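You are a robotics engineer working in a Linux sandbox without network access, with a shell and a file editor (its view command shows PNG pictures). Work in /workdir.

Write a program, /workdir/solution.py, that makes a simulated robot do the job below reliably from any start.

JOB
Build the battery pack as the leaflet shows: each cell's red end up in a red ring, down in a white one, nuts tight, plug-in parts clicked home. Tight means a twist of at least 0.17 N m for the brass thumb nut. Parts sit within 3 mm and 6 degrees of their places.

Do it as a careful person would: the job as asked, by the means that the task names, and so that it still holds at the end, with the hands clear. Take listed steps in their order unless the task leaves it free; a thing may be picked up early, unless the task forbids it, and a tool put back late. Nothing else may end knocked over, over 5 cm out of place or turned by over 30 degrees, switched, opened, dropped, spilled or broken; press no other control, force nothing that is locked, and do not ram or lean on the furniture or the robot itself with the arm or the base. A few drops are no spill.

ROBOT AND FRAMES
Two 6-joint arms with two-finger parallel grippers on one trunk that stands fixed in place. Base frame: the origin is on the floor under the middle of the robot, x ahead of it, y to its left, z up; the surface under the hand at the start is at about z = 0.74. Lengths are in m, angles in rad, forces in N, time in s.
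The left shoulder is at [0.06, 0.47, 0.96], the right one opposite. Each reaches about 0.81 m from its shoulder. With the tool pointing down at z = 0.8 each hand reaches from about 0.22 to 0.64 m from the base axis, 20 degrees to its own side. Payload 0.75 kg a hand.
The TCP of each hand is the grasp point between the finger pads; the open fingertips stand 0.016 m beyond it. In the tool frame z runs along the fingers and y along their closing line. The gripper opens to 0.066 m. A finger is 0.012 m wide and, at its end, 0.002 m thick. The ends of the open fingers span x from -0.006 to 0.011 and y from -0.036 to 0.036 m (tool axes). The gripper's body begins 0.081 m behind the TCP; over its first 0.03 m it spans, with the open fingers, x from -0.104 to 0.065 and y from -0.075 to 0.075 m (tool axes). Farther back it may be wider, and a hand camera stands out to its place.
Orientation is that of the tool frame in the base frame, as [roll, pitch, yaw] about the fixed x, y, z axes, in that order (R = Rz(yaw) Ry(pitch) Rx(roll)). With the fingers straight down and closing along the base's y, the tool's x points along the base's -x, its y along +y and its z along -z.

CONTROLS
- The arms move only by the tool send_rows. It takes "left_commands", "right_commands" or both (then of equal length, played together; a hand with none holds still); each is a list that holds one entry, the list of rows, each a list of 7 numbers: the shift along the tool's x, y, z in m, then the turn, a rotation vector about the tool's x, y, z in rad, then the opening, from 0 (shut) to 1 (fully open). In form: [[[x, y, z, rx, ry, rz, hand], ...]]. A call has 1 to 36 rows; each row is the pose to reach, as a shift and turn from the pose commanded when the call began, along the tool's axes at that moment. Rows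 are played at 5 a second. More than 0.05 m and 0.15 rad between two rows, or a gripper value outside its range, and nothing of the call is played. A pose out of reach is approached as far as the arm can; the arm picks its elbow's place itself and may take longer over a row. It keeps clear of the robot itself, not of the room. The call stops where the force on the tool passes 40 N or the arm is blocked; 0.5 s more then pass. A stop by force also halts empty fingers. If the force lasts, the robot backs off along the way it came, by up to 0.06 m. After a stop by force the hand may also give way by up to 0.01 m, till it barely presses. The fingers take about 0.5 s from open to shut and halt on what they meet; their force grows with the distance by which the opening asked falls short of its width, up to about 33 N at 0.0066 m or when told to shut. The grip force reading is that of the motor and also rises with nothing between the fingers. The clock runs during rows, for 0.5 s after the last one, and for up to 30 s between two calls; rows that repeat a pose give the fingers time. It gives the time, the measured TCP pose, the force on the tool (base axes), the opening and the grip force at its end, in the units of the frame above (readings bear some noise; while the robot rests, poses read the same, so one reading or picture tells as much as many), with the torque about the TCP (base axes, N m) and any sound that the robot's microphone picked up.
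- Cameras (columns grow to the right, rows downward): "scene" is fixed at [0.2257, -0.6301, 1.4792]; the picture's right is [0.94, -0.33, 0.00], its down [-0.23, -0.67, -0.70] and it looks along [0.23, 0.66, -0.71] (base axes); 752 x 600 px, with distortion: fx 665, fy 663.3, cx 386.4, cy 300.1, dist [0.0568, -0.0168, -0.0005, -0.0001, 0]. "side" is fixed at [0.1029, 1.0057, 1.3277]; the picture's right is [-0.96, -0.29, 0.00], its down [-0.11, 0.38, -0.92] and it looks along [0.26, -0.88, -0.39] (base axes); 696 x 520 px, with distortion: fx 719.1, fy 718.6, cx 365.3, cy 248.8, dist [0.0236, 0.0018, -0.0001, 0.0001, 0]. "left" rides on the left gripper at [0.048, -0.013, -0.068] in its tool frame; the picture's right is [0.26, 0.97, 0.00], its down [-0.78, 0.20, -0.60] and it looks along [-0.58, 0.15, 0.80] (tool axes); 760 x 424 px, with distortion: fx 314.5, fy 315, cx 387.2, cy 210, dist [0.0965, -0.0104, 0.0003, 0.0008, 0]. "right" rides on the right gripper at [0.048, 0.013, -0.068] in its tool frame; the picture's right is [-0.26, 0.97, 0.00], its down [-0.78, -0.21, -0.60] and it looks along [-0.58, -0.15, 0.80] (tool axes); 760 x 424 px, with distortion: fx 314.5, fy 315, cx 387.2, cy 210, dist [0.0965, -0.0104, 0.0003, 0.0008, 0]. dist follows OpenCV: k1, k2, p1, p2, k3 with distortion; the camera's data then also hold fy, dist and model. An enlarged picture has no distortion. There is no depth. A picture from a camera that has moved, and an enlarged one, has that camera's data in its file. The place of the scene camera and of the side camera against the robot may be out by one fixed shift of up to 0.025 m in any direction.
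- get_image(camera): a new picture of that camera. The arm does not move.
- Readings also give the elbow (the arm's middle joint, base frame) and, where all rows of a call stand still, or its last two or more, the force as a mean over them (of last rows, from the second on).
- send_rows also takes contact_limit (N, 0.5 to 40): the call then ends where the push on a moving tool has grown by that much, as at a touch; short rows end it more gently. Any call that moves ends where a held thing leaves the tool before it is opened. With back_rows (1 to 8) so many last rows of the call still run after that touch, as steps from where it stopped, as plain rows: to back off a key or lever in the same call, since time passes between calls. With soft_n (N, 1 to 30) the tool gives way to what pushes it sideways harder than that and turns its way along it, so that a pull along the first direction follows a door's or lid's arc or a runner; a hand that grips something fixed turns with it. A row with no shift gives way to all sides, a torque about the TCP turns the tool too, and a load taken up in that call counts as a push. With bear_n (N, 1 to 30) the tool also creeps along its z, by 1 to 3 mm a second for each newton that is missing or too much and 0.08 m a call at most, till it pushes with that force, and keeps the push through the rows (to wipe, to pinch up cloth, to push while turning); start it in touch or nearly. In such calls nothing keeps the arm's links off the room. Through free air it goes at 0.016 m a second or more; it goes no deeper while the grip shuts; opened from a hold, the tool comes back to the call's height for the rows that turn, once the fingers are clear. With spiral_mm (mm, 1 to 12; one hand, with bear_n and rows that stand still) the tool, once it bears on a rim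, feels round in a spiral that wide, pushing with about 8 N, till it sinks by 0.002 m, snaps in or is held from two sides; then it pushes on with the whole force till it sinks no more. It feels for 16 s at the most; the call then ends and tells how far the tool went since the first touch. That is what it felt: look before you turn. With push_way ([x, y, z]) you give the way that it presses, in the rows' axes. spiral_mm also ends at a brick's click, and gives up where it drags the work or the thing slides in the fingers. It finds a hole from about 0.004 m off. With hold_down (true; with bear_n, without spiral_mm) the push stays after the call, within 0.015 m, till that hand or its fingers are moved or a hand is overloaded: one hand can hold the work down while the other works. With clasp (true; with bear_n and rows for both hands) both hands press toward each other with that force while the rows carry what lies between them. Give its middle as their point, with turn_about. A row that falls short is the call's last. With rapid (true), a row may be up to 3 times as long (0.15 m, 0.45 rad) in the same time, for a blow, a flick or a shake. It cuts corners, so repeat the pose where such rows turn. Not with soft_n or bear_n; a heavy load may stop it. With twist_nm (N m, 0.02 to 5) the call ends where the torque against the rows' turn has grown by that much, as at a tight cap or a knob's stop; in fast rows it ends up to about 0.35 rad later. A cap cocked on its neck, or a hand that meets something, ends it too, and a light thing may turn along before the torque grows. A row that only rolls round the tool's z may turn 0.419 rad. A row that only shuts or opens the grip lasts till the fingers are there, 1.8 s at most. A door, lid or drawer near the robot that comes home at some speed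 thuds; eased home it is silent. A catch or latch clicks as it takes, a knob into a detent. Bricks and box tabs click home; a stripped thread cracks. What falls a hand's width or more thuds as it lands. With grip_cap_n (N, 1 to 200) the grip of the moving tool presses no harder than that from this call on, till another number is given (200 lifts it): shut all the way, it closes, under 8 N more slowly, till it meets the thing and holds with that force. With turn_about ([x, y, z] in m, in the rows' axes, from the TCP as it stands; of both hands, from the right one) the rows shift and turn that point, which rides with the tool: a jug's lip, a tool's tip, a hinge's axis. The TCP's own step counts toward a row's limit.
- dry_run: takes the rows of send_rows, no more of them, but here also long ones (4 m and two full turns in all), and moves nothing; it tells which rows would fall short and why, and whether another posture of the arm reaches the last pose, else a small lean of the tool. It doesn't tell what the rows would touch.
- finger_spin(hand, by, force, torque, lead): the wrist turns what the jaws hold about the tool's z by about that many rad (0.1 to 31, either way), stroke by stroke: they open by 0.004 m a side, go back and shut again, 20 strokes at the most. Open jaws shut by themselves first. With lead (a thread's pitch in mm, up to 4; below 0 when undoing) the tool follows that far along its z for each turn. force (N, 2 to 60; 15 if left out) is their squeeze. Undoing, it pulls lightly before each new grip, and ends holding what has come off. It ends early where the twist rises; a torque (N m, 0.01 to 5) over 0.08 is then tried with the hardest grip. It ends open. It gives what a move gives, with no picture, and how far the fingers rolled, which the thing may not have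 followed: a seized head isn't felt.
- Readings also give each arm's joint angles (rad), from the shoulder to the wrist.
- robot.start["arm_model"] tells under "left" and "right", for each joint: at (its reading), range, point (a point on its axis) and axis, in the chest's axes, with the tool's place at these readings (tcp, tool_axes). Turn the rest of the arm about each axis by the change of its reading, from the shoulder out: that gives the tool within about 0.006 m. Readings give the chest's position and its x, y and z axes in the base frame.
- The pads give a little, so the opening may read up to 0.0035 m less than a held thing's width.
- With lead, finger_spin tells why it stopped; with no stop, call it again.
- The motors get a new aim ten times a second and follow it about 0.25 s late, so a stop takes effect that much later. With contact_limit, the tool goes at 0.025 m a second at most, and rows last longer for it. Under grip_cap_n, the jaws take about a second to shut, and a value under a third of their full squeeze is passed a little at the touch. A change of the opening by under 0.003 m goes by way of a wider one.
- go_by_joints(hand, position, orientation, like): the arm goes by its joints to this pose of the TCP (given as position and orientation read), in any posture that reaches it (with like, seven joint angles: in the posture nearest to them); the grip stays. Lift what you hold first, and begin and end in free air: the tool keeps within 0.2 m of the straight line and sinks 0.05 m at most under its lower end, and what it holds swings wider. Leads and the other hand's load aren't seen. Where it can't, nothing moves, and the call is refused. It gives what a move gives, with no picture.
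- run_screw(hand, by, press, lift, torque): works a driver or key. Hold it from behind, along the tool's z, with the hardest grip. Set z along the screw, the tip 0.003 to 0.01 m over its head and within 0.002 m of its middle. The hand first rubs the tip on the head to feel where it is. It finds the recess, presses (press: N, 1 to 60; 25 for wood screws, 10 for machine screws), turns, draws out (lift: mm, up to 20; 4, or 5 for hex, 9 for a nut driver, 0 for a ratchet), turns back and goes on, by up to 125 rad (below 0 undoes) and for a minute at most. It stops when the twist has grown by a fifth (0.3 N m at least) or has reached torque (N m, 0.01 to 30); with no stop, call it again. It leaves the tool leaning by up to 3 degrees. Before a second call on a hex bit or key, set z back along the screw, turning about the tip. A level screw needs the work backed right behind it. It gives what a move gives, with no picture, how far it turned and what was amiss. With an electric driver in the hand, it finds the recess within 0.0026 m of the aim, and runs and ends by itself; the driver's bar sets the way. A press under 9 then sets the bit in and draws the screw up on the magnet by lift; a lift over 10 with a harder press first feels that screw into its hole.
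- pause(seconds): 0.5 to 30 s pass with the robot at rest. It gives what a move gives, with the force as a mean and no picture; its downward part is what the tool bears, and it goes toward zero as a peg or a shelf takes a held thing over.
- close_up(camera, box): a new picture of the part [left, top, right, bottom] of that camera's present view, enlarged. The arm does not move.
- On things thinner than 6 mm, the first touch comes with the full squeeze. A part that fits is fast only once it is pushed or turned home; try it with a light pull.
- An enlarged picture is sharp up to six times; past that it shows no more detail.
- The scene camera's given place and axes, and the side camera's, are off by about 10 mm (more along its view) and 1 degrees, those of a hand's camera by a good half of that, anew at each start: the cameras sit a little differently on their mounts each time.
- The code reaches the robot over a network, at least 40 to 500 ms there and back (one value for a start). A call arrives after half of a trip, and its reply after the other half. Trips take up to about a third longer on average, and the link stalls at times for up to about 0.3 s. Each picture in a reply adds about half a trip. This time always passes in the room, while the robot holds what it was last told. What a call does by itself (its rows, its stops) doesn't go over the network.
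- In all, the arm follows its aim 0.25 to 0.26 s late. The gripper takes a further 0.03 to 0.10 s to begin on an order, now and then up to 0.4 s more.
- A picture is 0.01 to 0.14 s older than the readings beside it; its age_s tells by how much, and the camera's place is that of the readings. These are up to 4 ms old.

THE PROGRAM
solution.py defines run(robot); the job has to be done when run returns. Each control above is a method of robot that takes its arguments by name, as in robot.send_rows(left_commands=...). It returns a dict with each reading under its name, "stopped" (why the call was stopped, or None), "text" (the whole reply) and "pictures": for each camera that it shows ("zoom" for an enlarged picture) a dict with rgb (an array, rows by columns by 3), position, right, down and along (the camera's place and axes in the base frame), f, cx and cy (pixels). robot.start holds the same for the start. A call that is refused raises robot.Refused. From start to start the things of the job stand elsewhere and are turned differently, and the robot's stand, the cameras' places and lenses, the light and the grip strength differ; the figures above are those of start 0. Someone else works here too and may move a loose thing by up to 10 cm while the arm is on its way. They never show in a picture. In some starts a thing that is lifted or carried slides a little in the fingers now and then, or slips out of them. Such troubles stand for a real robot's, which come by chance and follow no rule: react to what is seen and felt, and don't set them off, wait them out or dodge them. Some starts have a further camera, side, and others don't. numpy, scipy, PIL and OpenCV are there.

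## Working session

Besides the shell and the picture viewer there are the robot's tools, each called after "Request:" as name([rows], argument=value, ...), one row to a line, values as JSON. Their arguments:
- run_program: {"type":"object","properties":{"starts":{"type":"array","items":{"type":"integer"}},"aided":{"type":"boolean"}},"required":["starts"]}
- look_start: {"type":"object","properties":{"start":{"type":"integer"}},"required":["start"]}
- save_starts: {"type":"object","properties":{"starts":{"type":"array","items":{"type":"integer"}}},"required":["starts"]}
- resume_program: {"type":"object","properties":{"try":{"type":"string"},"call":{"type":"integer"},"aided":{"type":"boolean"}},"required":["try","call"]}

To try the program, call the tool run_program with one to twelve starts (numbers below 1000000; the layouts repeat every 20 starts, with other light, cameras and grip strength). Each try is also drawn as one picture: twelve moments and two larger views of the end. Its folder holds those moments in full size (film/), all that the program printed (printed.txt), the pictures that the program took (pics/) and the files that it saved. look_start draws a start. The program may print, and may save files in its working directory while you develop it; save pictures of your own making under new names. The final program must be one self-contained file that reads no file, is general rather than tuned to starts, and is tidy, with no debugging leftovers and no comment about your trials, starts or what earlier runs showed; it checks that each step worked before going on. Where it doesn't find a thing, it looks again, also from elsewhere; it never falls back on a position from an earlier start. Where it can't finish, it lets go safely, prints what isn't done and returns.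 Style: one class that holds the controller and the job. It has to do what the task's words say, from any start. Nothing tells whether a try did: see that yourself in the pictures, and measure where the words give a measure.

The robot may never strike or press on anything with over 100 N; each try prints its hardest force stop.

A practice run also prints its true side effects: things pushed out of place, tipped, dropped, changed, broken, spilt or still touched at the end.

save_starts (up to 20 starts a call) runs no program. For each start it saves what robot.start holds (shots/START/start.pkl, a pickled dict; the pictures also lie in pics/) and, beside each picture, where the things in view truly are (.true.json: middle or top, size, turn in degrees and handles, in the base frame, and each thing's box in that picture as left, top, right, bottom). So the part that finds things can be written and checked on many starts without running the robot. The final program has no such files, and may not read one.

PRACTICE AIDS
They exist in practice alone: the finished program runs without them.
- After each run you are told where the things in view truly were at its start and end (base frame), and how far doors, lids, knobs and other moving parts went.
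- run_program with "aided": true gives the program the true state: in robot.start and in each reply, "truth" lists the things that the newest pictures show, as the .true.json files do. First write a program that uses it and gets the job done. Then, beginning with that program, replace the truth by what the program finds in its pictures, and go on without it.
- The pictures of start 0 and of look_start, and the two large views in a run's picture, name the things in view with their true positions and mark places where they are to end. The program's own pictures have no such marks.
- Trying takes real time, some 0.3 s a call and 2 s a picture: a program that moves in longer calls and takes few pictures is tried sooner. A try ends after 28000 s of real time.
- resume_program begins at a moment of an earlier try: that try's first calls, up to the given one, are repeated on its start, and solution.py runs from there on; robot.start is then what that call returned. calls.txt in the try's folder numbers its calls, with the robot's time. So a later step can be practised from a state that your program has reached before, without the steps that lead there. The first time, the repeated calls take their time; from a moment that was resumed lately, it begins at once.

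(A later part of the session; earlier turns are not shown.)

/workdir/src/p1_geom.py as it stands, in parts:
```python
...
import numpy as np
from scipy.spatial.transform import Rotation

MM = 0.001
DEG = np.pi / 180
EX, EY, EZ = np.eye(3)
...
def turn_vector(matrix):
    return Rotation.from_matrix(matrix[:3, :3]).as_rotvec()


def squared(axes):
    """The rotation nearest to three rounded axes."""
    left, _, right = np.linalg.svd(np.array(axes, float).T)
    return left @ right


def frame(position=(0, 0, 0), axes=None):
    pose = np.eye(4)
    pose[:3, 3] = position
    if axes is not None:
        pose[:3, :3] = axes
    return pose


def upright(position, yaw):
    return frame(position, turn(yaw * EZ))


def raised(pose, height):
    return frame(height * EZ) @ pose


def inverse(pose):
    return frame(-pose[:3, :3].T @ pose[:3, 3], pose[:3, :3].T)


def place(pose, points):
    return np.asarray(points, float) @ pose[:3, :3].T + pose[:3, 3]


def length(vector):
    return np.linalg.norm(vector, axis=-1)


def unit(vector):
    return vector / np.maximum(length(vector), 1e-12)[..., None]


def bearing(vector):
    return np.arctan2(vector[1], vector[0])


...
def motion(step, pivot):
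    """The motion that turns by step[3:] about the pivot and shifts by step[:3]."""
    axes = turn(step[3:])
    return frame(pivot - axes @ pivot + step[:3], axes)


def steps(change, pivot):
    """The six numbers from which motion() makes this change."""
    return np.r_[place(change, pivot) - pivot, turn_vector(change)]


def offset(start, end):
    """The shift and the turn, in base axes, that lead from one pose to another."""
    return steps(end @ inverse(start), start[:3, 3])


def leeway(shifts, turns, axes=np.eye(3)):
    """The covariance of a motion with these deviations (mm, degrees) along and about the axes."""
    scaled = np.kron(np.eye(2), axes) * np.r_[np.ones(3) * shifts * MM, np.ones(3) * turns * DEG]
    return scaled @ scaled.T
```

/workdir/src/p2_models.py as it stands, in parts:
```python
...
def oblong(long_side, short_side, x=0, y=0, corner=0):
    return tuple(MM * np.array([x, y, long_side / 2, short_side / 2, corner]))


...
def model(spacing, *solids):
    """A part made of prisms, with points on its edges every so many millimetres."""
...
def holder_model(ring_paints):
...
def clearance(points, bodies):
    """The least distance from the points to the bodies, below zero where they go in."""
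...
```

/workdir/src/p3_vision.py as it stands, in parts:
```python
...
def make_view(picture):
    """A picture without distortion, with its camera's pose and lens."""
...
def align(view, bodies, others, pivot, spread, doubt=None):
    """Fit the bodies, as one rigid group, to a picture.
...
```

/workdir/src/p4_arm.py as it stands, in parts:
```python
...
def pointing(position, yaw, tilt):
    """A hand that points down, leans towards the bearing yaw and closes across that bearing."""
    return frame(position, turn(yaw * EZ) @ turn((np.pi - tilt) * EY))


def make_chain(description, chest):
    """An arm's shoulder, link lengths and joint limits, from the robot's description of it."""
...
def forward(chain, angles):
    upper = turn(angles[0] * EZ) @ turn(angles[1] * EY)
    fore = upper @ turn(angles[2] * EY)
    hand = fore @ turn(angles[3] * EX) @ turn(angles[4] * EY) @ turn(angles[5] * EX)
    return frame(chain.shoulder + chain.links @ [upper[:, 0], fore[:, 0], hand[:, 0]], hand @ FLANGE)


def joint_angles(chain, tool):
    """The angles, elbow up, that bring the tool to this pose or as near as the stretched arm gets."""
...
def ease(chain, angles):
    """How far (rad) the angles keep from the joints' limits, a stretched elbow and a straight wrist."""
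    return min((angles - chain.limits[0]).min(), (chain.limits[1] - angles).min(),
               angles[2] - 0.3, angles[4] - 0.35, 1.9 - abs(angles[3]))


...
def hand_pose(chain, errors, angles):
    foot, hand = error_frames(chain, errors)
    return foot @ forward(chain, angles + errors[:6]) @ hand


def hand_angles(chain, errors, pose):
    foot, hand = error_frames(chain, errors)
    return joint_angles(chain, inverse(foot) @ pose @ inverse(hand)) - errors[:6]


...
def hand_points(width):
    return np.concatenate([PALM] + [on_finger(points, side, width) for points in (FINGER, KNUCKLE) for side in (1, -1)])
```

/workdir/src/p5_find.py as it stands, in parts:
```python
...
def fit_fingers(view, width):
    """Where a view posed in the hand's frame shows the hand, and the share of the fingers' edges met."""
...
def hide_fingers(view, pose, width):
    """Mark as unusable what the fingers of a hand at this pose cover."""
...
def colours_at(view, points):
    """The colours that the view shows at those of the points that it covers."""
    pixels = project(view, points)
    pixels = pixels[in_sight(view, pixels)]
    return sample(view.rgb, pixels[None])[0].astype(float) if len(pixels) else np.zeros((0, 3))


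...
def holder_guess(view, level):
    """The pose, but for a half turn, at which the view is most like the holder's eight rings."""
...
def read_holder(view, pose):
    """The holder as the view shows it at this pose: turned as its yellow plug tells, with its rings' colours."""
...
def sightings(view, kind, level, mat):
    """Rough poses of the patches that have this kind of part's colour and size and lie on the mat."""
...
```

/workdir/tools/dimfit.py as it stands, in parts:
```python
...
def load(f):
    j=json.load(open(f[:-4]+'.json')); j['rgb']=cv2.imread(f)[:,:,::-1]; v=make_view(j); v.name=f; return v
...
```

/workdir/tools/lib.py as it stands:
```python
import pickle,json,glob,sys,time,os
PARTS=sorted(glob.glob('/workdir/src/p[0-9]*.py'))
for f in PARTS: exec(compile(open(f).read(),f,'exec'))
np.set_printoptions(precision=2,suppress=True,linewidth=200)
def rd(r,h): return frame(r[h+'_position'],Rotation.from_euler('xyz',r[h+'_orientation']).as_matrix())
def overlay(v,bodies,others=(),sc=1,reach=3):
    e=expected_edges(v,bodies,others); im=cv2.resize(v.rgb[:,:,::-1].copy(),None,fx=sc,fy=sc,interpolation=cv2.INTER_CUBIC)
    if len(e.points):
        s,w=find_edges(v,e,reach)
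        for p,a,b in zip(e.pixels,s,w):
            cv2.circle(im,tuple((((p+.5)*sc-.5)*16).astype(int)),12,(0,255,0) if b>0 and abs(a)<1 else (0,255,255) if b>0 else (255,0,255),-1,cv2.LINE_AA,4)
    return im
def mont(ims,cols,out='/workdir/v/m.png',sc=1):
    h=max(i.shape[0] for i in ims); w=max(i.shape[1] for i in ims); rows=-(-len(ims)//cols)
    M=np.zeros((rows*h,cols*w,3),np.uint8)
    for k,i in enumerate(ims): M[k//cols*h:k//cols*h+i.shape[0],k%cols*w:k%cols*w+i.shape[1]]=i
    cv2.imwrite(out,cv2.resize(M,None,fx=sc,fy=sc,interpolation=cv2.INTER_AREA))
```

View /workdir/v/m.png

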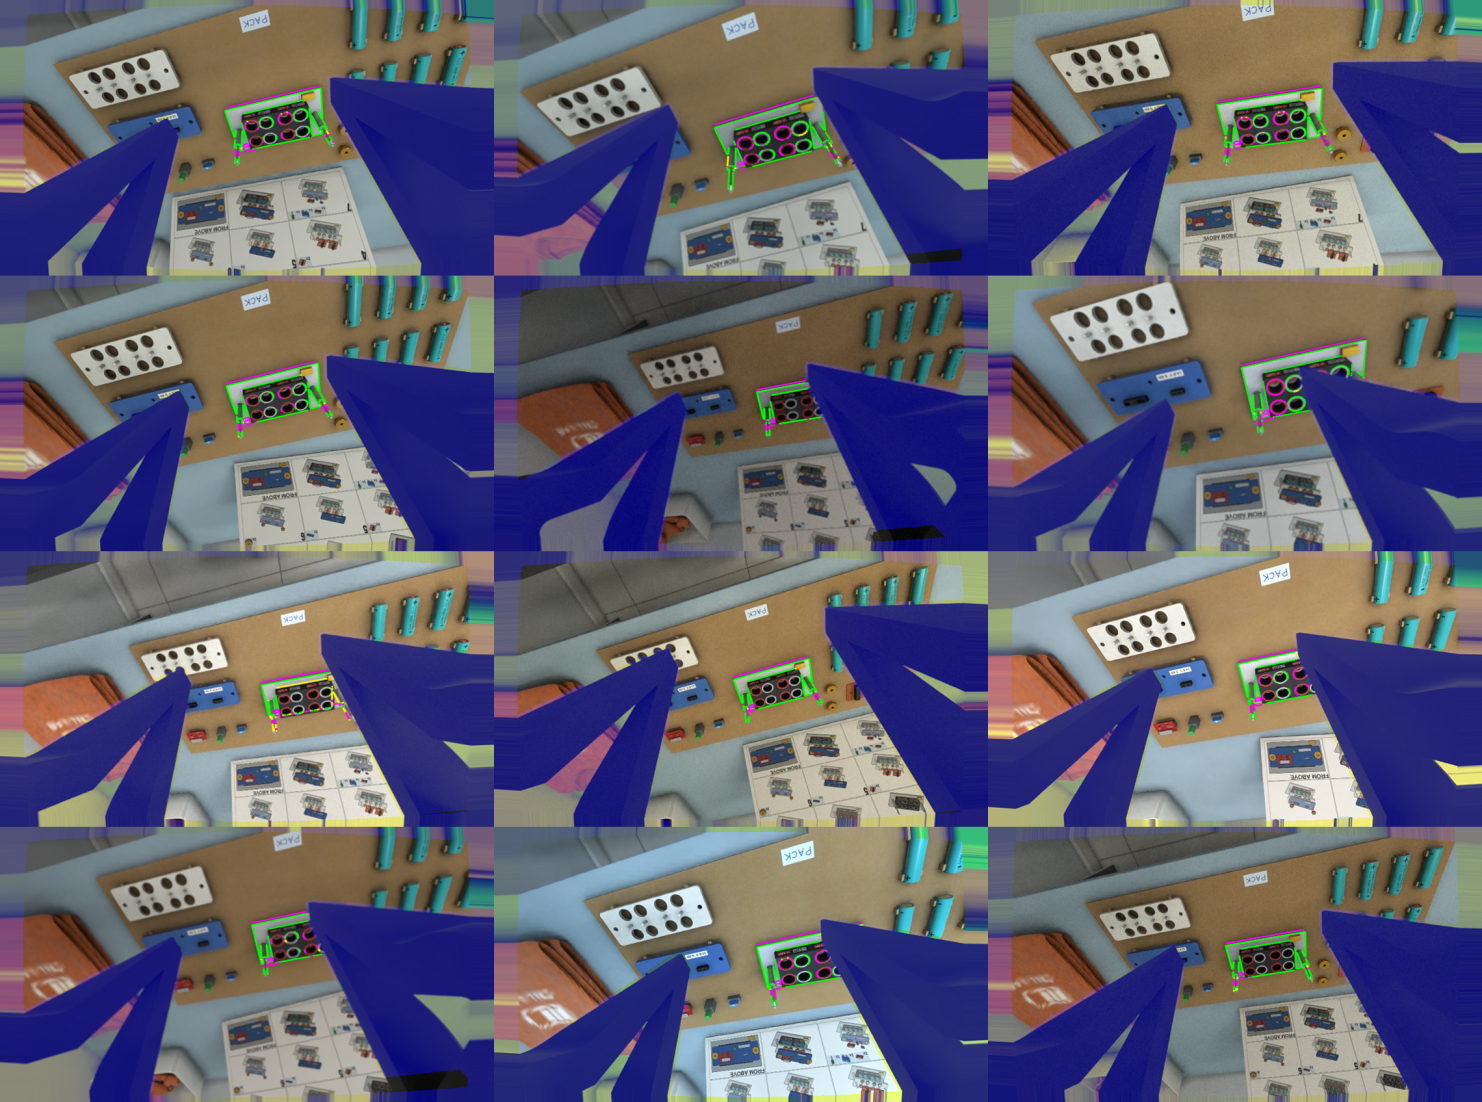

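```bash
cd /workdir
cat > src/p6_control.py <<'EOF'
# ---------------------------------------------------------------------------- the job

TABLE = 0.74
COUNTS = {"cell": 8, "grid": 1, "plate": 2, "cover": 1, "nut": 2, "board": 1, "fuse": 1, "probe": 1}


class PackBuilder:
    """Drives the two arms by what their cameras show and builds the pack."""

    def __init__(self, robot):
        self.robot, start = robot, robot.start
        chest = frame(start["chest position"], squared(start["chest axes"]))
        self.left, self.right = self.arms = [
            Record(side=side, chain=make_chain(start["arm_model"][side], chest), errors=np.zeros(18),
                   mount=np.eye(4), eye=None, lens=None, mat=COLOURS["mat"], held=None, grip=None, opening=SPAN,
                   sag=np.array([0, -7, 0, 0, 0, 0]) * 1e-3, friction=np.array([3.5, 13, 10, 5, 7, 6]) * 1e-3)
            for side in ("left", "right")]
        self.take_readings(start)
        for arm in self.arms:
            arm.sent = arm.tool
        self.level, self.holder = TABLE, None
        self.parts, self.stands = [], []

    # ------------------------------------------------------------------------ readings and rows

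    def call(self, control, **arguments):
        reply = getattr(self.robot, control)(**arguments)
        self.take_readings(reply)
        return reply

    def take_readings(self, reply):
        for arm in self.arms:
            axes = Rotation.from_euler("xyz", reply[arm.side + "_orientation"]).as_matrix()
            arm.tool = frame(reply[arm.side + "_position"], axes)
            arm.angles = joint_angles(arm.chain, arm.tool)
            arm.width = reply[arm.side + "_gripper_width"]
            self.update_pose(arm)

    def update_pose(self, arm):
        arm.pose = hand_pose(arm.chain, arm.errors, arm.angles)
        if arm.held:
            arm.held.pose = arm.pose @ arm.grip

    def other(self, arm):
        return self.left if arm is self.right else self.right

    def angles_for(self, arm, pose):
        return hand_angles(arm.chain, arm.errors, pose)

    def ease_at(self, arm, *poses):
        return min(ease(arm.chain, self.angles_for(arm, pose)) for pose in poses)

    def send(self, arm, aims, **options):
        """Play tool poses as rows."""
        for first in range(0, len(aims), 36):
            changes = [inverse(arm.sent) @ aim for aim in aims[first:first + 36]]
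            rows = [np.r_[change[:3, 3], turn_vector(change), arm.opening / SPAN].tolist() for change in changes]
            reply = self.call("send_rows", **{arm.side + "_commands": [rows]}, **options)
            arm.sent = arm.sent @ changes[-1]
            if reply["stopped"]:
                break
        return reply

    def drive(self, arm, path, free=True, **options):
        """Take the arm through these angles, each joint led by its sag and friction, which free moves refine."""
        aims, start, last, ways = [], arm.angles, arm.angles, np.zeros(6)
        for angles in path:
            moves = np.abs(angles - last) > 4e-4
            ways, last = np.where(moves, np.sign(angles - last), ways), np.where(moves, angles, last)
            aims.append(forward(arm.chain, angles + arm.sag + ways * arm.friction))
        reply = self.send(arm, aims + aims[-1:], **options)
        if free and not reply["stopped"]:
            short = np.abs(ways) * (path[-1] - arm.angles).clip(-0.01, 0.01)
            share = 0.15 if np.abs(path[-1] - start).max() > 0.15 else 0.5
            arm.sag += (1 - share) * short
            arm.friction = (arm.friction + share * ways * short).clip(0.001, 0.03)
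        return reply

    def line(self, start, end, stride):
        """Poses along the straight way between two poses."""
        step = offset(start, end)
        number = int(max(length(step[:3]) / stride, length(step[3:]) / min(0.11, 8 * stride))) + 1
        return [motion(step * k / number, start[:3, 3]) @ start for k in range(1, number + 1)]

    def sweep(self, arm, start, end, stride):
        """Poses on a straight way, with the hand turning as the joints allow."""
        first, last = self.angles_for(arm, start), self.angles_for(arm, end)
        turning = [hand_pose(arm.chain, arm.errors, angles) for angles in np.linspace(first, last, 9)]
        angle = 8 * max(length(offset(a, b)[3:]) for a, b in zip(turning, turning[1:]))
        number = int(max((length(end[:3, 3] - start[:3, 3]) + 0.1 * angle) / stride, 3.3 * 0.1 * angle / stride)) + 1
        return [frame(position, hand_pose(arm.chain, arm.errors, angles)[:3, :3]) for position, angles in
                zip(np.linspace(start[:3, 3], end[:3, 3], number + 1), np.linspace(first, last, number + 1))][1:]

    def glide(self, arm, goal, stride=6 * MM, **options):
        path = [self.angles_for(arm, pose) for pose in self.line(arm.pose, goal, stride)]
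        return self.drive(arm, path, **options)

    def settle(self, arm, goal, tolerance):
        """Correct the hand until it is within the tolerance of the goal; tells whether it got there."""
        for tries_left in range(6, -1, -1):
            miss = offset(arm.pose, goal)
            if length(miss[:3]) < tolerance and length(miss[3:]) < 12 * tolerance:
                return True
            if tries_left:
                self.glide(arm, goal)
        return False

    def set_opening(self, arm, width, **options):
        arm.opening = float(np.clip(width, 0, SPAN))
        return self.send(arm, [forward(arm.chain, arm.angles + arm.sag)], **options)

    # ------------------------------------------------------------------------ getting about

    def bodies(self, *but):
        known = [self.holder] * (self.holder is not None) + self.stands + self.parts
        return [body for body in known if not any(body is skipped for skipped in but)]

    def room(self, pose, points, *but):
        """How far points that go with a hand at this pose keep from the mat and from all on it."""
        points = place(pose, points)
        return min(points[:, 2].min() - self.level, clearance(points, self.bodies(*but)), 0.05)

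    def travel(self, arm, goal, alone=True):
        """Take the hand and what it holds to a pose in free air, over whatever is in the way."""
        points = hand_points(max(arm.width, arm.opening))
        if arm.held:
            points = np.r_[points, place(arm.grip, arm.held.model.corners)]
        carried = [each.held for each in self.arms]
        top = max(arm.pose[2, 3], goal[2, 3])
        routes = [(arm.pose, goal)] + [tuple(raised(end, top + rise - end[2, 3]) for end in (arm.pose, goal))
                                       for rise in np.arange(0, 0.2, 0.02)]
        for start, end in routes:
            crossing = [start] + self.sweep(arm, start, end, 12 * MM)
            if all(self.room(pose, points, *carried) > 14 * MM for pose in crossing):
                break
        else:
            raise RuntimeError("there is no free way for the hand")
        other = self.other(arm)
        gap = min(length(place(pose, -0.11 * EZ) - place(other.pose, -0.11 * EZ)) for pose in crossing)
        if alone and gap < 0.29:
            self.park(other)
        poses = self.line(arm.pose, start, 20 * MM) if start[2, 3] > arm.pose[2, 3] else []
        poses += self.sweep(arm, start, end, 35 * MM) + (self.line(end, goal, 20 * MM) if end[2, 3] > goal[2, 3] else [])
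        reply = self.drive(arm, [self.angles_for(arm, pose) for pose in poses])
        if reply["stopped"] or length(offset(arm.pose, goal)[:3]) > 25 * MM:
            raise RuntimeError(f"the {arm.side} hand was held up ({reply['stopped']})")

    def park(self, arm):
        shoulder = arm.chain.shoulder
        goal = pointing([shoulder[0] + 0.3, 0.72 * shoulder[1], self.level + 0.2], 0, 0)
        if arm.held:
            goal[:3, :3] = arm.pose[:3, :3]
        if length(goal[:3, 3] - arm.pose[:3, 3]) > 20 * MM:
            self.travel(arm, goal, alone=False)

    def outward(self, arm, point):
        return bearing(point - arm.chain.shoulder)

    def vantage(self, arm, point, yaw, tilt, distance, ahead=18 * DEG, aside=0):
        """The hand's pose from which its camera sees the point clear of the fingers."""
        pose = pointing(0, yaw, tilt)
        sight = unit(np.array([-np.tan(ahead), np.tan(aside), 1]))
        pose[:3, 3] = point - pose[:3, :3] @ (arm.eye[:3, 3] + distance * sight)
        return pose

    def face(self, arm, point, yaws, distance, least_tilt=0):
        """Bring the camera to look at the point, from one of the yaws and as steeply as the arm can."""
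        for tilt in np.arange(least_tilt, 50 * DEG, 5 * DEG):
            for yaw in yaws:
                goal = self.vantage(arm, point, yaw, tilt, distance)
                if self.ease_at(arm, goal) > 0.2 and self.room(goal, hand_points(arm.opening)) > 15 * MM:
                    self.travel(arm, goal)
                    return True
        return False

    # ------------------------------------------------------------------------ looking

    def posed_view(self, arm, picture):
        view = make_view(picture)
        view.pose = arm.pose @ arm.mount @ inverse(arm.tool @ TIPS) @ view.pose
        return view

    def look(self, arm, bodies=(), margin=10 * MM):
        """A picture from the hand's camera, enlarged to the bodies if there are any."""
        if bodies:
            points = np.concatenate([place(body.pose, body.model.corners) for body in bodies])
            local = place(inverse(arm.pose @ arm.eye), points)
            flat = (local[:, :2] / np.maximum(local[:, 2:], 0.02)).clip(-1.2, 1.2)
            pixels = arm.lens.centre + arm.lens.focal * flat * (1 + arm.lens.bulge * length(flat)[:, None] ** 2)
            half = np.maximum(np.ptp(pixels, axis=0) / 2 + arm.lens.focal * margin / local[:, 2].mean(), arm.lens.size / 11)
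            middle = (pixels.min(0) + pixels.max(0)) / 2
            box = np.r_[(middle - half).clip(0, arm.lens.size * 0.8), (middle + half).clip(arm.lens.size * 0.2, arm.lens.size)]
            picture = self.call("close_up", camera=arm.side, box=box.astype(int).tolist())["pictures"]["zoom"]
        else:
            picture = self.call("get_image", camera=arm.side)["pictures"][arm.side]
        view = self.posed_view(arm, picture)
        hide_fingers(view, arm.pose, arm.width)
        return view

    def fit(self, view, bodies, spread, doubt=None, pivot=None):
        """Fit the bodies to the view and, where it bears that out, move them there."""
        pivot = bodies[0].pose[:3, 3] if pivot is None else pivot
        result = align(view, bodies, self.bodies(*bodies), pivot, spread, doubt)
        result.good = result.share > 0.45 and result.count > 12
        for body in bodies if result.good else ():
            body.pose = result.change @ body.pose
        return result

    def find_camera(self, arm):
        """Learn from the fingers in a picture how the camera sits on the hand."""
        for attempt in range(4):
            picture = self.call("get_image", camera=arm.side)["pictures"][arm.side]
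            view = make_view(picture)
            view.pose = inverse(arm.tool @ TIPS) @ view.pose
            hand, share = fit_fingers(view, arm.width)
            if share > 0.6:
                arm.mount, arm.eye = inverse(hand), inverse(hand) @ view.pose
                arm.lens = Record(focal=view.focal, centre=view.centre, bulge=picture["dist"][0],
                                  size=np.array(view.usable.shape[::-1]))
                return
            self.travel(arm, pointing([0.3 + 0.03 * attempt, 0.4 * arm.chain.shoulder[1], self.level + 0.2], 0, 0))
        raise RuntimeError(f"the {arm.side} camera does not show the fingers")

    def spots(self):
        """Places on the table to look at, the middle first."""
        return [np.array([x, y, self.level]) for y in (0, 0.2, -0.22, 0.36, -0.36) for x in (0.5, 0.39, 0.59)]

    def find_holder(self):
        arm = self.right
        for spot in self.spots():
            if not self.face(arm, spot, [0, self.outward(arm, spot)], 0.33):
                continue
            view = self.look(arm)
            guess = Record(model=holder_model(["white"] * 8), pose=holder_guess(view, self.level))
            if guess.pose is None or not self.fit(view, [guess], leeway(12, 4), (12 * MM, 4 * DEG)).good:
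                continue
            self.holder = read_holder(view, guess.pose)
            if self.holder:
                self.holder.pose = upright(self.holder.pose[:3, 3], bearing(self.holder.pose[:3, 0]))
                return
        raise RuntimeError("the holder was not found")

    def calibrate(self, arm, number):
        """Learn the arm's errors from views of the holder in widely different postures."""
        centre, sights = place(self.holder.pose, 25 * MM * EZ), []
        goals = [self.vantage(arm, centre, self.outward(arm, centre) + yaw * DEG, tilt * DEG, distance, aside=aside * DEG)
                 for yaw in range(-75, 76, 15) for tilt in (-10, 0, 10, 20, 30, 40)
                 for distance in (0.23, 0.28, 0.33) for aside in (-25, 0, 25)]
        goals = [goal for goal in goals if self.ease_at(arm, goal) > 0.2 and 0.14 < goal[2, 3] - self.level < 0.25
                 and goal[0, 3] < centre[0] + 0.02 and goal[1, 3] * np.sign(arm.chain.shoulder[1]) > -0.06]
        postures = np.array([self.angles_for(arm, goal) for goal in goals]) * (3, 2, 2, 1, 1, 0.6)
        chosen = [length(postures - postures.mean(0)).argmin()]
        while len(chosen) < min(number + 4, len(goals)):
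            chosen.append(length(postures[:, None] - postures[chosen]).min(1).argmax())
        for index in chosen[:1] + sorted(chosen[1:number], key=lambda k: postures[k, 5]) + chosen[number:]:
            self.travel(arm, goals[index])
            doubt = (35 * MM, 9 * DEG) if not sights else (15 * MM, 4 * DEG)
            view, seen = self.look(arm, [self.holder], doubt[0]), Record(**vars(self.holder))
            result = align(view, [seen], [], centre, leeway(20, 5), doubt)
            self.note("cal", arm.side, round(result.share, 2), steps(result.change, centre) / np.r_[[MM] * 3, [DEG] * 3])
            if result.share > 0.5:
                seen.pose = result.change @ seen.pose
                lever = np.eye(6)
                lever[:3, 3:] = np.cross(arm.pose[:3, 3] - centre, np.eye(3))
                sights.append(Record(angles=arm.angles, hand=inverse(seen.pose) @ arm.pose, weight=np.linalg.inv(
                    np.linalg.cholesky(lever @ result.spread @ lever.T + leeway(0.2, 0.08)))))
                self.solve_errors(arm, sights)
                centre = place(self.holder.pose, 25 * MM * EZ)
                colours = colours_at(view, place(seen.pose, np.insert(rim(oblong(190, 115), 5 * MM)[0], 2, 0, axis=1)))
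                arm.mat = np.median(colours, axis=0) if len(sights) == 1 else arm.mat
            if len(sights) == number:
                return
        if len(sights) < 4:
            raise RuntimeError(f"the {arm.side} camera does not show the holder well enough")

    def solve_errors(self, arm, sights):
        """Fit the arm's errors to the sights; the right arm's also settle where the holder stands."""
        sizes = np.r_[ERROR_SIZES, np.array([0.05, 0.05, 0.05, 0, 0, 0.2]) * (arm is self.right)]
        holder = self.holder.pose

        def misses(scaled):
            values = scaled * sizes
            moved = motion(values[18:], holder[:3, 3]) @ holder
            return np.concatenate([sight.weight @ offset(hand_pose(arm.chain, values[:18], sight.angles), moved @ sight.hand)
                                   for sight in sights] + [scaled])

        result = least_squares(misses, np.r_[arm.errors / ERROR_SIZES, np.zeros(6)], loss="soft_l1", f_scale=3, max_nfev=8)
        self.note("rms", np.sqrt((result.fun[:-24] ** 2).mean()).round(2))
        values = result.x * sizes
        arm.errors, self.holder.pose = values[:18], motion(values[18:], holder[:3, 3]) @ holder
        self.level = self.holder.pose[2, 3]
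        self.update_pose(arm)

    def missing(self, kind):
        return COUNTS[kind] - sum(part.kind == kind for part in self.parts)

    def survey(self, arm):
        """Take note of the parts in the hand's view that are not known yet."""
        view = self.look(arm)
        for kind in COUNTS:
            for pose in sightings(view, kind, self.level, arm.mat) if self.missing(kind) else ():
                if clearance(pose[None, :3, 3], [self.holder] + self.parts) < 6 * MM:
                    continue
                trials = [Record(kind=kind, model=MODELS[kind], pose=pose @ upright(0, yaw), seat=None, sure=False)
                          for yaw in ((0, np.pi) if kind in ("cover", "board") else (0,))]
                results = [self.fit(view, [trial], leeway((4, 4, 1), (0.5, 0.5, 8)), (6 * MM, 5 * DEG)) for trial in trials]
                result, part = max(zip(results, trials), key=lambda pair: pair[0].share)
                self.note("seen", kind, part.pose[:3, 3] / MM, round(bearing(part.pose[:3, 1]) / DEG), [round(r.share, 2) for r in results])
                if result.good and self.missing(kind):
                    self.parts.append(part)
                    if kind in STANDS:
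                        self.stands.append(Record(model=STANDS[kind], pose=part.pose))

    def search_parts(self, kinds, near=None):
        """Look over the table until no part of these kinds is missing; tells whether that came about."""
        spots = self.spots() if near is None else [near] + sorted(self.spots(), key=lambda spot: length(spot - near))
        for swing in (0, 1):
            for spot in spots:
                if not any(self.missing(kind) for kind in kinds):
                    return True
                arm = self.left if spot[1] > 0 else self.right
                if not arm.held and self.face(arm, spot, [swing * self.outward(arm, spot)], 0.31 - 0.05 * swing):
                    self.survey(arm)
        return not any(self.missing(kind) for kind in kinds)

    def prepare(self):
        for arm in self.arms:
            self.find_camera(arm)
        self.find_holder()
        self.calibrate(self.right, 8)
        self.calibrate(self.left, 6)
        self.search_parts(COUNTS)
EOF
sed -i 's/^from scipy.spatial.transform import Rotation/from scipy.optimize import least_squares\nfrom scipy.spatial.transform import Rotation/' src/p1_geom.py
cat > tools/devrun.py <<'EOF'
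# development harness: logs calls, saves views and checkpoints
import pickle,json,glob,sys,time,os,traceback,shutil
os.makedirs('src',exist_ok=True)
for f in sorted(glob.glob('/workdir/src/p[0-9]*.py')): shutil.copy(f,'src/')
SRC=''.join(open(f).read()+'\n' for f in sorted(glob.glob('src/p[0-9]*.py')))
open('all.py','w').write(SRC)
exec(compile(SRC,'all.py','exec'))
np.set_printoptions(precision=1,suppress=True,linewidth=200)
cv2.setNumThreads(1)
U6=np.r_[[MM]*3,[DEG]*3]
class Dev(PackBuilder):
    def __init__(s,robot,resume=None):
        s.n=0; s.t=0; s.nv=0; s.logf=open('log.txt','w'); s.trace=[]; s.t0=time.time()
        if resume is None: super().__init__(robot)
        else:
            f=[g for g in glob.glob(resume) if abs(pickle.load(open(g,'rb'))['t']-robot.start['time'])<0.011]
            s.__dict__.update(pickle.load(open(f[0],'rb'))); s.robot=robot; s.take_readings(robot.start)
            for p in s.parts: p.model=MODELS[p.kind]
            s.note('resumed',f[0])
    def note(s,*a):
        print('%d t%.0f'%(s.n,s.t),*[round(float(x),2) if isinstance(x,(float,np.floating)) else x for x in a],file=s.logf,flush=True)
    def call(s,control,**k):
        r=super().call(control,**k); s.n+=1; s.t=r['time']; s.reply=r
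        if r.get('stopped') or 'ound' in r['text'] or 'hear' in r['text']: s.note('REPLY',control,r.get('stopped'),'|',[l for l in r['text'].split('\n') if not l.startswith(('left_','right_','chest','time'))])
        return r
    def drive(s,arm,path,free=True,**k):
        a0=arm.angles; sag=arm.sag.copy(); fr=arm.friction.copy()
        r=super().drive(arm,path,free,**k)
        s.trace.append(dict(n=s.n,side=arm.side,start=a0,path=np.array(path),end=arm.angles,sent=arm.sent,sag=sag,fr=fr,free=free,miss=offset(arm.pose,hand_pose(arm.chain,arm.errors,path[-1])),F=r[arm.side+'_force'],M=r[arm.side+'_ft_torque']))
        return r
    def look(s,arm,bodies=(),margin=10*MM):
        v=super().look(arm,bodies,margin); v.name='v%04d'%s.n
        pickle.dump(dict(png=cv2.imencode('.jpg',v.rgb[:,:,::-1],[1,97])[1],usable=cv2.imencode('.png',v.usable)[1],focal=v.focal,centre=v.centre,pose=v.pose,side=arm.side,hand=arm.pose,width=arm.width,mat=arm.mat,level=s.level,angles=arm.angles,
            bodies=[(getattr(b,'kind',None) or [k for k in STANDS if len(STANDS[k].corners)==len(b.model.corners) and np.allclose(STANDS[k].corners,b.model.corners)][0]+' stand',b.pose,any(b is c for c in bodies),getattr(b,'paints',None)) for b in s.bodies()]),open(v.name+'.pkl','wb'))
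        return v
    def checkpoint(s,name):
        d={k:v for k,v in s.__dict__.items() if k not in('robot','logf','trace','reply','t0')}
        pickle.dump(d,open('cp_%s.pkl'%name,'wb')); s.note('CHECKPOINT',name,'time',s.t,'real %.0f cpu %.0f'%(time.time()-s.t0,time.process_time()))
    def finish(s):
        pickle.dump(s.trace,open('trace.pkl','wb')); s.checkpoint('end')
def dev(robot,body,resume=None):
    d=Dev(robot,resume)
    try: body(d)
    except Exception:
        d.note(traceback.format_exc()); print(traceback.format_exc()[-600:])
    d.finish()
EOF
cat >> tools/lib.py <<'EOF'
U6=np.r_[[MM]*3,[DEG]*3]
def loadv(f):
    d=pickle.load(open(f,'rb')); rgb=np.ascontiguousarray(cv2.imdecode(d['png'],1)[:,:,::-1])
    v=Record(**d); v.rgb=rgb; v.usable=cv2.imdecode(d['usable'],0); v.colour=cv2.GaussianBlur(rgb.astype(np.float32)@OPPONENT.T,(0,0),0.8)
    v.bodies=[Record(kind=k,pose=p,aim=a,model=holder_model(pt) if k=='holder' else STANDS[k[:-6]] if k.endswith('stand') else MODELS[k]) for k,p,a,pt in d['bodies']]
    return v
def label(im,t):
    im=np.ascontiguousarray(im); cv2.putText(im,t,(5,22),0,0.7,(0,255,255),2); return im
EOF
cat > solution.py <<'EOF'
exec(open('/workdir/tools/devrun.py').read())
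def body(d):
    d.prepare(); d.checkpoint('prepared')
    d.note('holder',d.holder.pose[:3,3]/MM,bearing(d.holder.pose[:3,0])/DEG,d.holder.paints)
    for a in d.arms: d.note(a.side,a.errors[:6]/DEG,a.errors[6:12]/U6,a.errors[12:]/U6,a.mat)
    a=d.right; rng=np.random.default_rng(0)
    for k in range(4):
        p=place(d.holder.pose,MM*np.r_[POCKETS[2*k+k%2],135])
        g=pointing(p,60*DEG,(25-6*k)*DEG)
        d.travel(a,g)
        for dv in [(0,0,0),(0,0,-15),(1,0,-15),(1,-1,-15),(0,0,-25),(0,0,0)]:
            G=frame(np.array(dv)*MM)@g; n=d.n
            if dv!=(0,0,0) or n%1: d.glide(a,G)
            m=offset(a.pose,G)/U6; ok=d.settle(a,G,0.3*MM); d.note('settle',dv,m,ok,d.n-n,offset(a.pose,G)/U6,a.sag*1e3,a.friction*1e3)
def run(robot): dev(robot,body)
EOF
python3 - <<'EOF'
import os; os.makedirs('/tmp/w',exist_ok=True); os.chdir('/tmp/w'); exec(open('/workdir/solution.py').read())
EOF
```

```text
(no output)
```

Request:
run_program(starts=[12,1,8])

```text
start 12: the program ran to its end; ended at 1 s after 1 calls; force stops 0; side effects: none; picture: runs/006_start12/film.png
truly, at the start (base frame, m): teal lithium cell middle [0.375, 0.245, 0.757], turned 90.0 degrees; teal lithium cell middle [0.375, 0.195, 0.757], turned 90.0 degrees; teal lithium cell middle [0.375, 0.145, 0.757], turned 90.0 degrees; teal lithium cell middle [0.375, 0.095, 0.757], turned 90.0 degrees; teal lithium cell middle [0.475, 0.245, 0.757], turned 90.0 degrees; teal lithium cell middle [0.475, 0.195, 0.757], turned 90.0 degrees; teal lithium cell middle [0.475, 0.145, 0.757], turned 90.0 degrees; teal lithium cell middle [0.475, 0.095, 0.757], turned 90.0 degrees; cell spacer grid middle [0.365, -0.272, 0.769], turned -90.0 degrees; copper contact plate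 middle [0.585, 0.225, 0.756], turned -90.0 degrees; copper contact plate middle [0.585, 0.14, 0.756], turned -90.0 degrees; battery pack cover middle [0.46, -0.272, 0.767], turned -90.0 degrees; brass thumb nut middle [0.555, 0.078, 0.754], turned 90.0 degrees; brass thumb nut middle [0.61, 0.078, 0.754], turned 90.0 degrees; green temperature probe middle [0.57, -0.262, 0.772], turned -90.0 degrees; blue blade fuse middle [0.57, -0.21, 0.761], turned -90.0 degrees
truly, at the end (base frame, m): teal lithium cell middle [0.375, 0.245, 0.757], turned 90.0 degrees; teal lithium cell middle [0.375, 0.195, 0.757], turned 90.0 degrees; teal lithium cell middle [0.375, 0.145, 0.757], turned 90.0 degrees; teal lithium cell middle [0.375, 0.095, 0.757], turned 90.0 degrees; teal lithium cell middle [0.475, 0.245, 0.757], turned 90.0 degrees; teal lithium cell middle [0.475, 0.195, 0.757], turned 90.0 degrees; teal lithium cell middle [0.475, 0.145, 0.757], turned 90.0 degrees; teal lithium cell middle [0.475, 0.095, 0.757], turned 90.0 degrees; cell spacer grid middle [0.365, -0.272, 0.769], turned -90.0 degrees; copper contact plate middle [0.585, 0.225, 0.756], turned -90.0 degrees; copper contact plate middle [0.585, 0.14, 0.756], turned -90.0 degrees; battery pack cover middle [0.46, -0.272, 0.767], turned -90.0 degrees; brass thumb nut middle [0.555, 0.078, 0.754], turned 90.0 degrees; brass thumb nut middle [0.61, 0.078, 0.754], turned 90.0 degrees; green temperature probe middle [0.57, -0.262, 0.772], turned -90.0 degrees; blue blade fuse middle [0.57, -0.21, 0.761], turned -90.0 degrees
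1026, in prepare
    self.find_camera(arm)
    ~~~~~~~~~~~~~~~~^^^^^
  File "all.py", line 910, in find_camera
    picture = self.call("get_image", camera=arm.side)["pictures"][arm.side]
              ~~~~~~~~~^^^^^^^^^^^^^^^^^^^^^^^^^^^^^^
  File "<string>", line 23, in call
  File "all.py", line 726, in call
    self.take_readings(reply)
    ~~~~~~~~~~~~~~~~~~^^^^^^^
  File "all.py", line 731, in take_readings
    axes = Rotation.from_euler("xyz", reply[arm.side + "_orientation"]).as_matrix()
                                      ~~~~~^^^^^^^^^^^^^^^^^^^^^^^^^^^
KeyError: 'left_orientation'

start 1: the program ran to its end; ended at 1 s after 1 calls; force stops 0; side effects: none; picture: runs/006_start1/film.png
truly, at the start (base frame, m): teal lithium cell middle [0.375, 0.245, 0.757], turned 90.0 degrees; teal lithium cell middle [0.375, 0.195, 0.757], turned 90.0 degrees; teal lithium cell middle [0.375, 0.145, 0.757], turned 90.0 degrees; teal lithium cell middle [0.375, 0.095, 0.757], turned 90.0 degrees; teal lithium cell middle [0.475, 0.245, 0.757], turned 90.0 degrees; teal lithium cell middle [0.475, 0.195, 0.757], turned 90.0 degrees; teal lithium cell middle [0.475, 0.145, 0.757], turned 90.0 degrees; teal lithium cell middle [0.475, 0.095, 0.757], turned 90.0 degrees; cell spacer grid middle [0.365, -0.272, 0.769], turned -90.0 degrees; copper contact plate middle [0.585, 0.225, 0.756], turned -90.0 degrees; copper contact plate middle [0.585, 0.14, 0.756], turned -90.0 degrees; battery pack cover middle [0.46, -0.272, 0.767], turned -90.0 degrees; brass thumb nut middle [0.555, 0.078, 0.754], turned 90.0 degrees; brass thumb nut middle [0.61, 0.078, 0.754], turned 90.0 degrees; green temperature probe middle [0.57, -0.262, 0.772], turned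 -90.0 degrees; blue blade fuse middle [0.57, -0.21, 0.761], turned -90.0 degrees
truly, at the end (base frame, m): teal lithium cell middle [0.375, 0.245, 0.757], turned 90.0 degrees; teal lithium cell middle [0.375, 0.195, 0.757], turned 90.0 degrees; teal lithium cell middle [0.375, 0.145, 0.757], turned 90.0 degrees; teal lithium cell middle [0.375, 0.095, 0.757], turned 90.0 degrees; teal lithium cell middle [0.475, 0.245, 0.757], turned 90.0 degrees; teal lithium cell middle [0.475, 0.195, 0.757], turned 90.0 degrees; teal lithium cell middle [0.475, 0.145, 0.757], turned 90.0 degrees; teal lithium cell middle [0.475, 0.095, 0.757], turned 90.0 degrees; cell spacer grid middle [0.365, -0.272, 0.769], turned -90.0 degrees; copper contact plate middle [0.585, 0.225, 0.756], turned -90.0 degrees; copper contact plate middle [0.585, 0.14, 0.756], turned -90.0 degrees; battery pack cover middle [0.46, -0.272, 0.767], turned -90.0 degrees; brass thumb nut middle [0.555, 0.078, 0.754], turned 90.0 degrees; brass thumb nut middle [0.61, 0.078, 0.754], turned 90.0 degrees; green temperature probe middle [0.57, -0.262, 0.772], turned -90.0 degrees; blue blade fuse middle [0.57, -0.21, 0.761], turned -90.0 degrees
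1026, in prepare
    self.find_camera(arm)
    ~~~~~~~~~~~~~~~~^^^^^
  File "all.py", line 910, in find_camera
    picture = self.call("get_image", camera=arm.side)["pictures"][arm.side]
              ~~~~~~~~~^^^^^^^^^^^^^^^^^^^^^^^^^^^^^^
  File "<string>", line 23, in call
  File "all.py", line 726, in call
    self.take_readings(reply)
    ~~~~~~~~~~~~~~~~~~^^^^^^^
  File "all.py", line 731, in take_readings
    axes = Rotation.from_euler("xyz", reply[arm.side + "_orientation"]).as_matrix()
                                      ~~~~~^^^^^^^^^^^^^^^^^^^^^^^^^^^
KeyError: 'left_orientation'

start 8: the program ran to its end; ended at 0 s after 1 calls; force stops 0; side effects: none; picture: runs/006_start8/film.png
truly, at the start (base frame, m): teal lithium cell middle [0.375, 0.245, 0.757], turned 90.0 degrees; teal lithium cell middle [0.375, 0.195, 0.757], turned 90.0 degrees; teal lithium cell middle [0.375, 0.145, 0.757], turned 90.0 degrees; teal lithium cell middle [0.375, 0.095, 0.757], turned 90.0 degrees; teal lithium cell middle [0.475, 0.245, 0.757], turned 90.0 degrees; teal lithium cell middle [0.475, 0.195, 0.757], turned 90.0 degrees; teal lithium cell middle [0.475, 0.145, 0.757], turned 90.0 degrees; teal lithium cell middle [0.475, 0.095, 0.757], turned 90.0 degrees; cell spacer grid middle [0.365, -0.272, 0.769], turned -90.0 degrees; copper contact plate middle [0.585, 0.225, 0.756], turned -90.0 degrees; copper contact plate middle [0.585, 0.14, 0.756], turned -90.0 degrees; battery pack cover middle [0.46, -0.272, 0.767], turned -90.0 degrees; brass thumb nut middle [0.555, 0.078, 0.754], turned 90.0 degrees; brass thumb nut middle [0.61, 0.078, 0.754], turned 90.0 degrees; green temperature probe middle [0.57, -0.262, 0.772], turned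 -90.0 degrees; blue blade fuse middle [0.57, -0.21, 0.761], turned -90.0 degrees
truly, at the end (base frame, m): teal lithium cell middle [0.375, 0.245, 0.757], turned 90.0 degrees; teal lithium cell middle [0.375, 0.195, 0.757], turned 90.0 degrees; teal lithium cell middle [0.375, 0.145, 0.757], turned 90.0 degrees; teal lithium cell middle [0.375, 0.095, 0.757], turned 90.0 degrees; teal lithium cell middle [0.475, 0.245, 0.757], turned 90.0 degrees; teal lithium cell middle [0.475, 0.195, 0.757], turned 90.0 degrees; teal lithium cell middle [0.475, 0.145, 0.757], turned 90.0 degrees; teal lithium cell middle [0.475, 0.095, 0.757], turned 90.0 degrees; cell spacer grid middle [0.365, -0.272, 0.769], turned -90.0 degrees; copper contact plate middle [0.585, 0.225, 0.756], turned -90.0 degrees; copper contact plate middle [0.585, 0.14, 0.756], turned -90.0 degrees; battery pack cover middle [0.46, -0.272, 0.767], turned -90.0 degrees; brass thumb nut middle [0.555, 0.078, 0.754], turned 90.0 degrees; brass thumb nut middle [0.61, 0.078, 0.754], turned 90.0 degrees; green temperature probe middle [0.57, -0.262, 0.772], turned -90.0 degrees; blue blade fuse middle [0.57, -0.21, 0.761], turned -90.0 degrees
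1026, in prepare
    self.find_camera(arm)
    ~~~~~~~~~~~~~~~~^^^^^
  File "all.py", line 910, in find_camera
    picture = self.call("get_image", camera=arm.side)["pictures"][arm.side]
              ~~~~~~~~~^^^^^^^^^^^^^^^^^^^^^^^^^^^^^^
  File "<string>", line 23, in call
  File "all.py", line 726, in call
    self.take_readings(reply)
    ~~~~~~~~~~~~~~~~~~^^^^^^^
  File "all.py", line 731, in take_readings
    axes = Rotation.from_euler("xyz", reply[arm.side + "_orientation"]).as_matrix()
                                      ~~~~~^^^^^^^^^^^^^^^^^^^^^^^^^^^
KeyError: 'left_orientation'
```

```bash
cd /workdir
python3 - <<'EOF'
s=open('src/p6_control.py').read()
s=s.replace('''            arm.sent = arm.tool
''','''            arm.sent = arm.tool
            arm.camera = inverse(arm.tool) @ make_view(start["pictures"][arm.side]).pose
''')
s=s.replace('''        self.take_readings(reply)
        return reply

    def take_readings(self, reply):
        for arm in self.arms:
            axes = Rotation.from_euler("xyz", reply[arm.side + "_orientation"]).as_matrix()
            arm.tool = frame(reply[arm.side + "_position"], axes)
            arm.angles = joint_angles(arm.chain, arm.tool)
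            arm.width = reply[arm.side + "_gripper_width"]
            self.update_pose(arm)

    def update_pose(self, arm):
''','''        self.take_readings(reply)
        return reply

    def take_readings(self, reply):
        for arm in self.arms:
            if arm.side + "_position" in reply:
                axes = Rotation.from_euler("xyz", reply[arm.side + "_orientation"]).as_matrix()
                arm.width = reply[arm.side + "_gripper_width"]
                self.update_pose(arm, frame(reply[arm.side + "_position"], axes))

    def update_pose(self, arm, tool):
        arm.tool, arm.angles = tool, joint_angles(arm.chain, tool)
''')
s=s.replace("        self.update_pose(arm)\n","        self.update_pose(arm, arm.tool)\n")
s=s.replace('''    def posed_view(self, arm, picture):
        view = make_view(picture)
        view.pose = arm.pose @ arm.mount @ inverse(arm.tool @ TIPS) @ view.pose
        return view

''','')
s=s.replace('''        view = self.posed_view(arm, picture)
''','''        view = make_view(picture)
        self.update_pose(arm, view.pose @ inverse(arm.camera))
        view.pose = arm.pose @ arm.eye
''')
s=s.replace('''            view.pose = inverse(arm.tool @ TIPS) @ view.pose
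''','''            view.pose = inverse(TIPS) @ arm.camera
''').replace("arm.mount, arm.eye = inverse(hand), inverse(hand) @ view.pose","arm.eye = inverse(hand) @ view.pose").replace("mount=np.eye(4), ","")
open('src/p6_control.py','w').write(s)
s=open('tools/devrun.py').read()
s=s.replace("s.t=r['time']","s.t=r.get('time',s.t)")
open('tools/devrun.py','w').write(s)
EOF
```

```text
(no output)
```

Request:
run_program(starts=[12])

```text
start 12: the program ran to its end; ended at 207 s after 122 calls; force stops 0; side effects: none; picture: runs/007_start12/film.png
truly, at the start (base frame, m): teal lithium cell middle [0.375, 0.245, 0.757], turned 90.0 degrees; teal lithium cell middle [0.375, 0.195, 0.757], turned 90.0 degrees; teal lithium cell middle [0.375, 0.145, 0.757], turned 90.0 degrees; teal lithium cell middle [0.375, 0.095, 0.757], turned 90.0 degrees; teal lithium cell middle [0.475, 0.245, 0.757], turned 90.0 degrees; teal lithium cell middle [0.475, 0.195, 0.757], turned 90.0 degrees; teal lithium cell middle [0.475, 0.145, 0.757], turned 90.0 degrees; teal lithium cell middle [0.475, 0.095, 0.757], turned 90.0 degrees; cell spacer grid middle [0.365, -0.272, 0.769], turned -90.0 degrees; copper contact plate middle [0.585, 0.225, 0.756], turned -90.0 degrees; copper contact plate middle [0.585, 0.14, 0.756], turned -90.0 degrees; battery pack cover middle [0.46, -0.272, 0.767], turned -90.0 degrees; brass thumb nut middle [0.555, 0.078, 0.754], turned 90.0 degrees; brass thumb nut middle [0.61, 0.078, 0.754], turned 90.0 degrees; green temperature probe middle [0.57, -0.262, 0.772], turned -90.0 degrees; blue blade fuse middle [0.57, -0.21, 0.761], turned -90.0 degrees
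truly, at the end (base frame, m): teal lithium cell middle [0.375, 0.245, 0.757], turned 90.0 degrees; teal lithium cell middle [0.375, 0.195, 0.757], turned 90.0 degrees; teal lithium cell middle [0.375, 0.145, 0.757], turned 90.0 degrees; teal lithium cell middle [0.375, 0.095, 0.757], turned 90.0 degrees; teal lithium cell middle [0.475, 0.245, 0.757], turned 90.0 degrees; teal lithium cell middle [0.475, 0.195, 0.757], turned 90.0 degrees; teal lithium cell middle [0.475, 0.145, 0.757], turned 90.0 degrees; teal lithium cell middle [0.475, 0.095, 0.757], turned 90.0 degrees; cell spacer grid middle [0.365, -0.272, 0.769], turned -90.0 degrees; copper contact plate middle [0.585, 0.225, 0.756], turned -90.0 degrees; copper contact plate middle [0.585, 0.14, 0.756], turned -90.0 degrees; battery pack cover middle [0.46, -0.272, 0.767], turned -90.0 degrees; brass thumb nut middle [0.555, 0.078, 0.754], turned 90.0 degrees; brass thumb nut middle [0.61, 0.078, 0.754], turned 90.0 degrees; green temperature probe middle [0.57, -0.262, 0.772], turned -90.0 degrees; blue blade fuse middle [0.57, -0.21, 0.761], turned -90.0 degrees
 28, in drive
  File "all.py", line 770, in drive
    reply = self.send(arm, aims + aims[-1:], **options)
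  File "all.py", line 757, in send
    reply = self.call("send_rows", **{arm.side + "_commands": [rows]}, **options)
  File "<string>", line 23, in call
  File "all.py", line 726, in call
    reply = getattr(self.robot, control)(**arguments)
           ~~~~~~~~~~~~^^
Refused: row 1 steps farther than a row can; nothing moved
```

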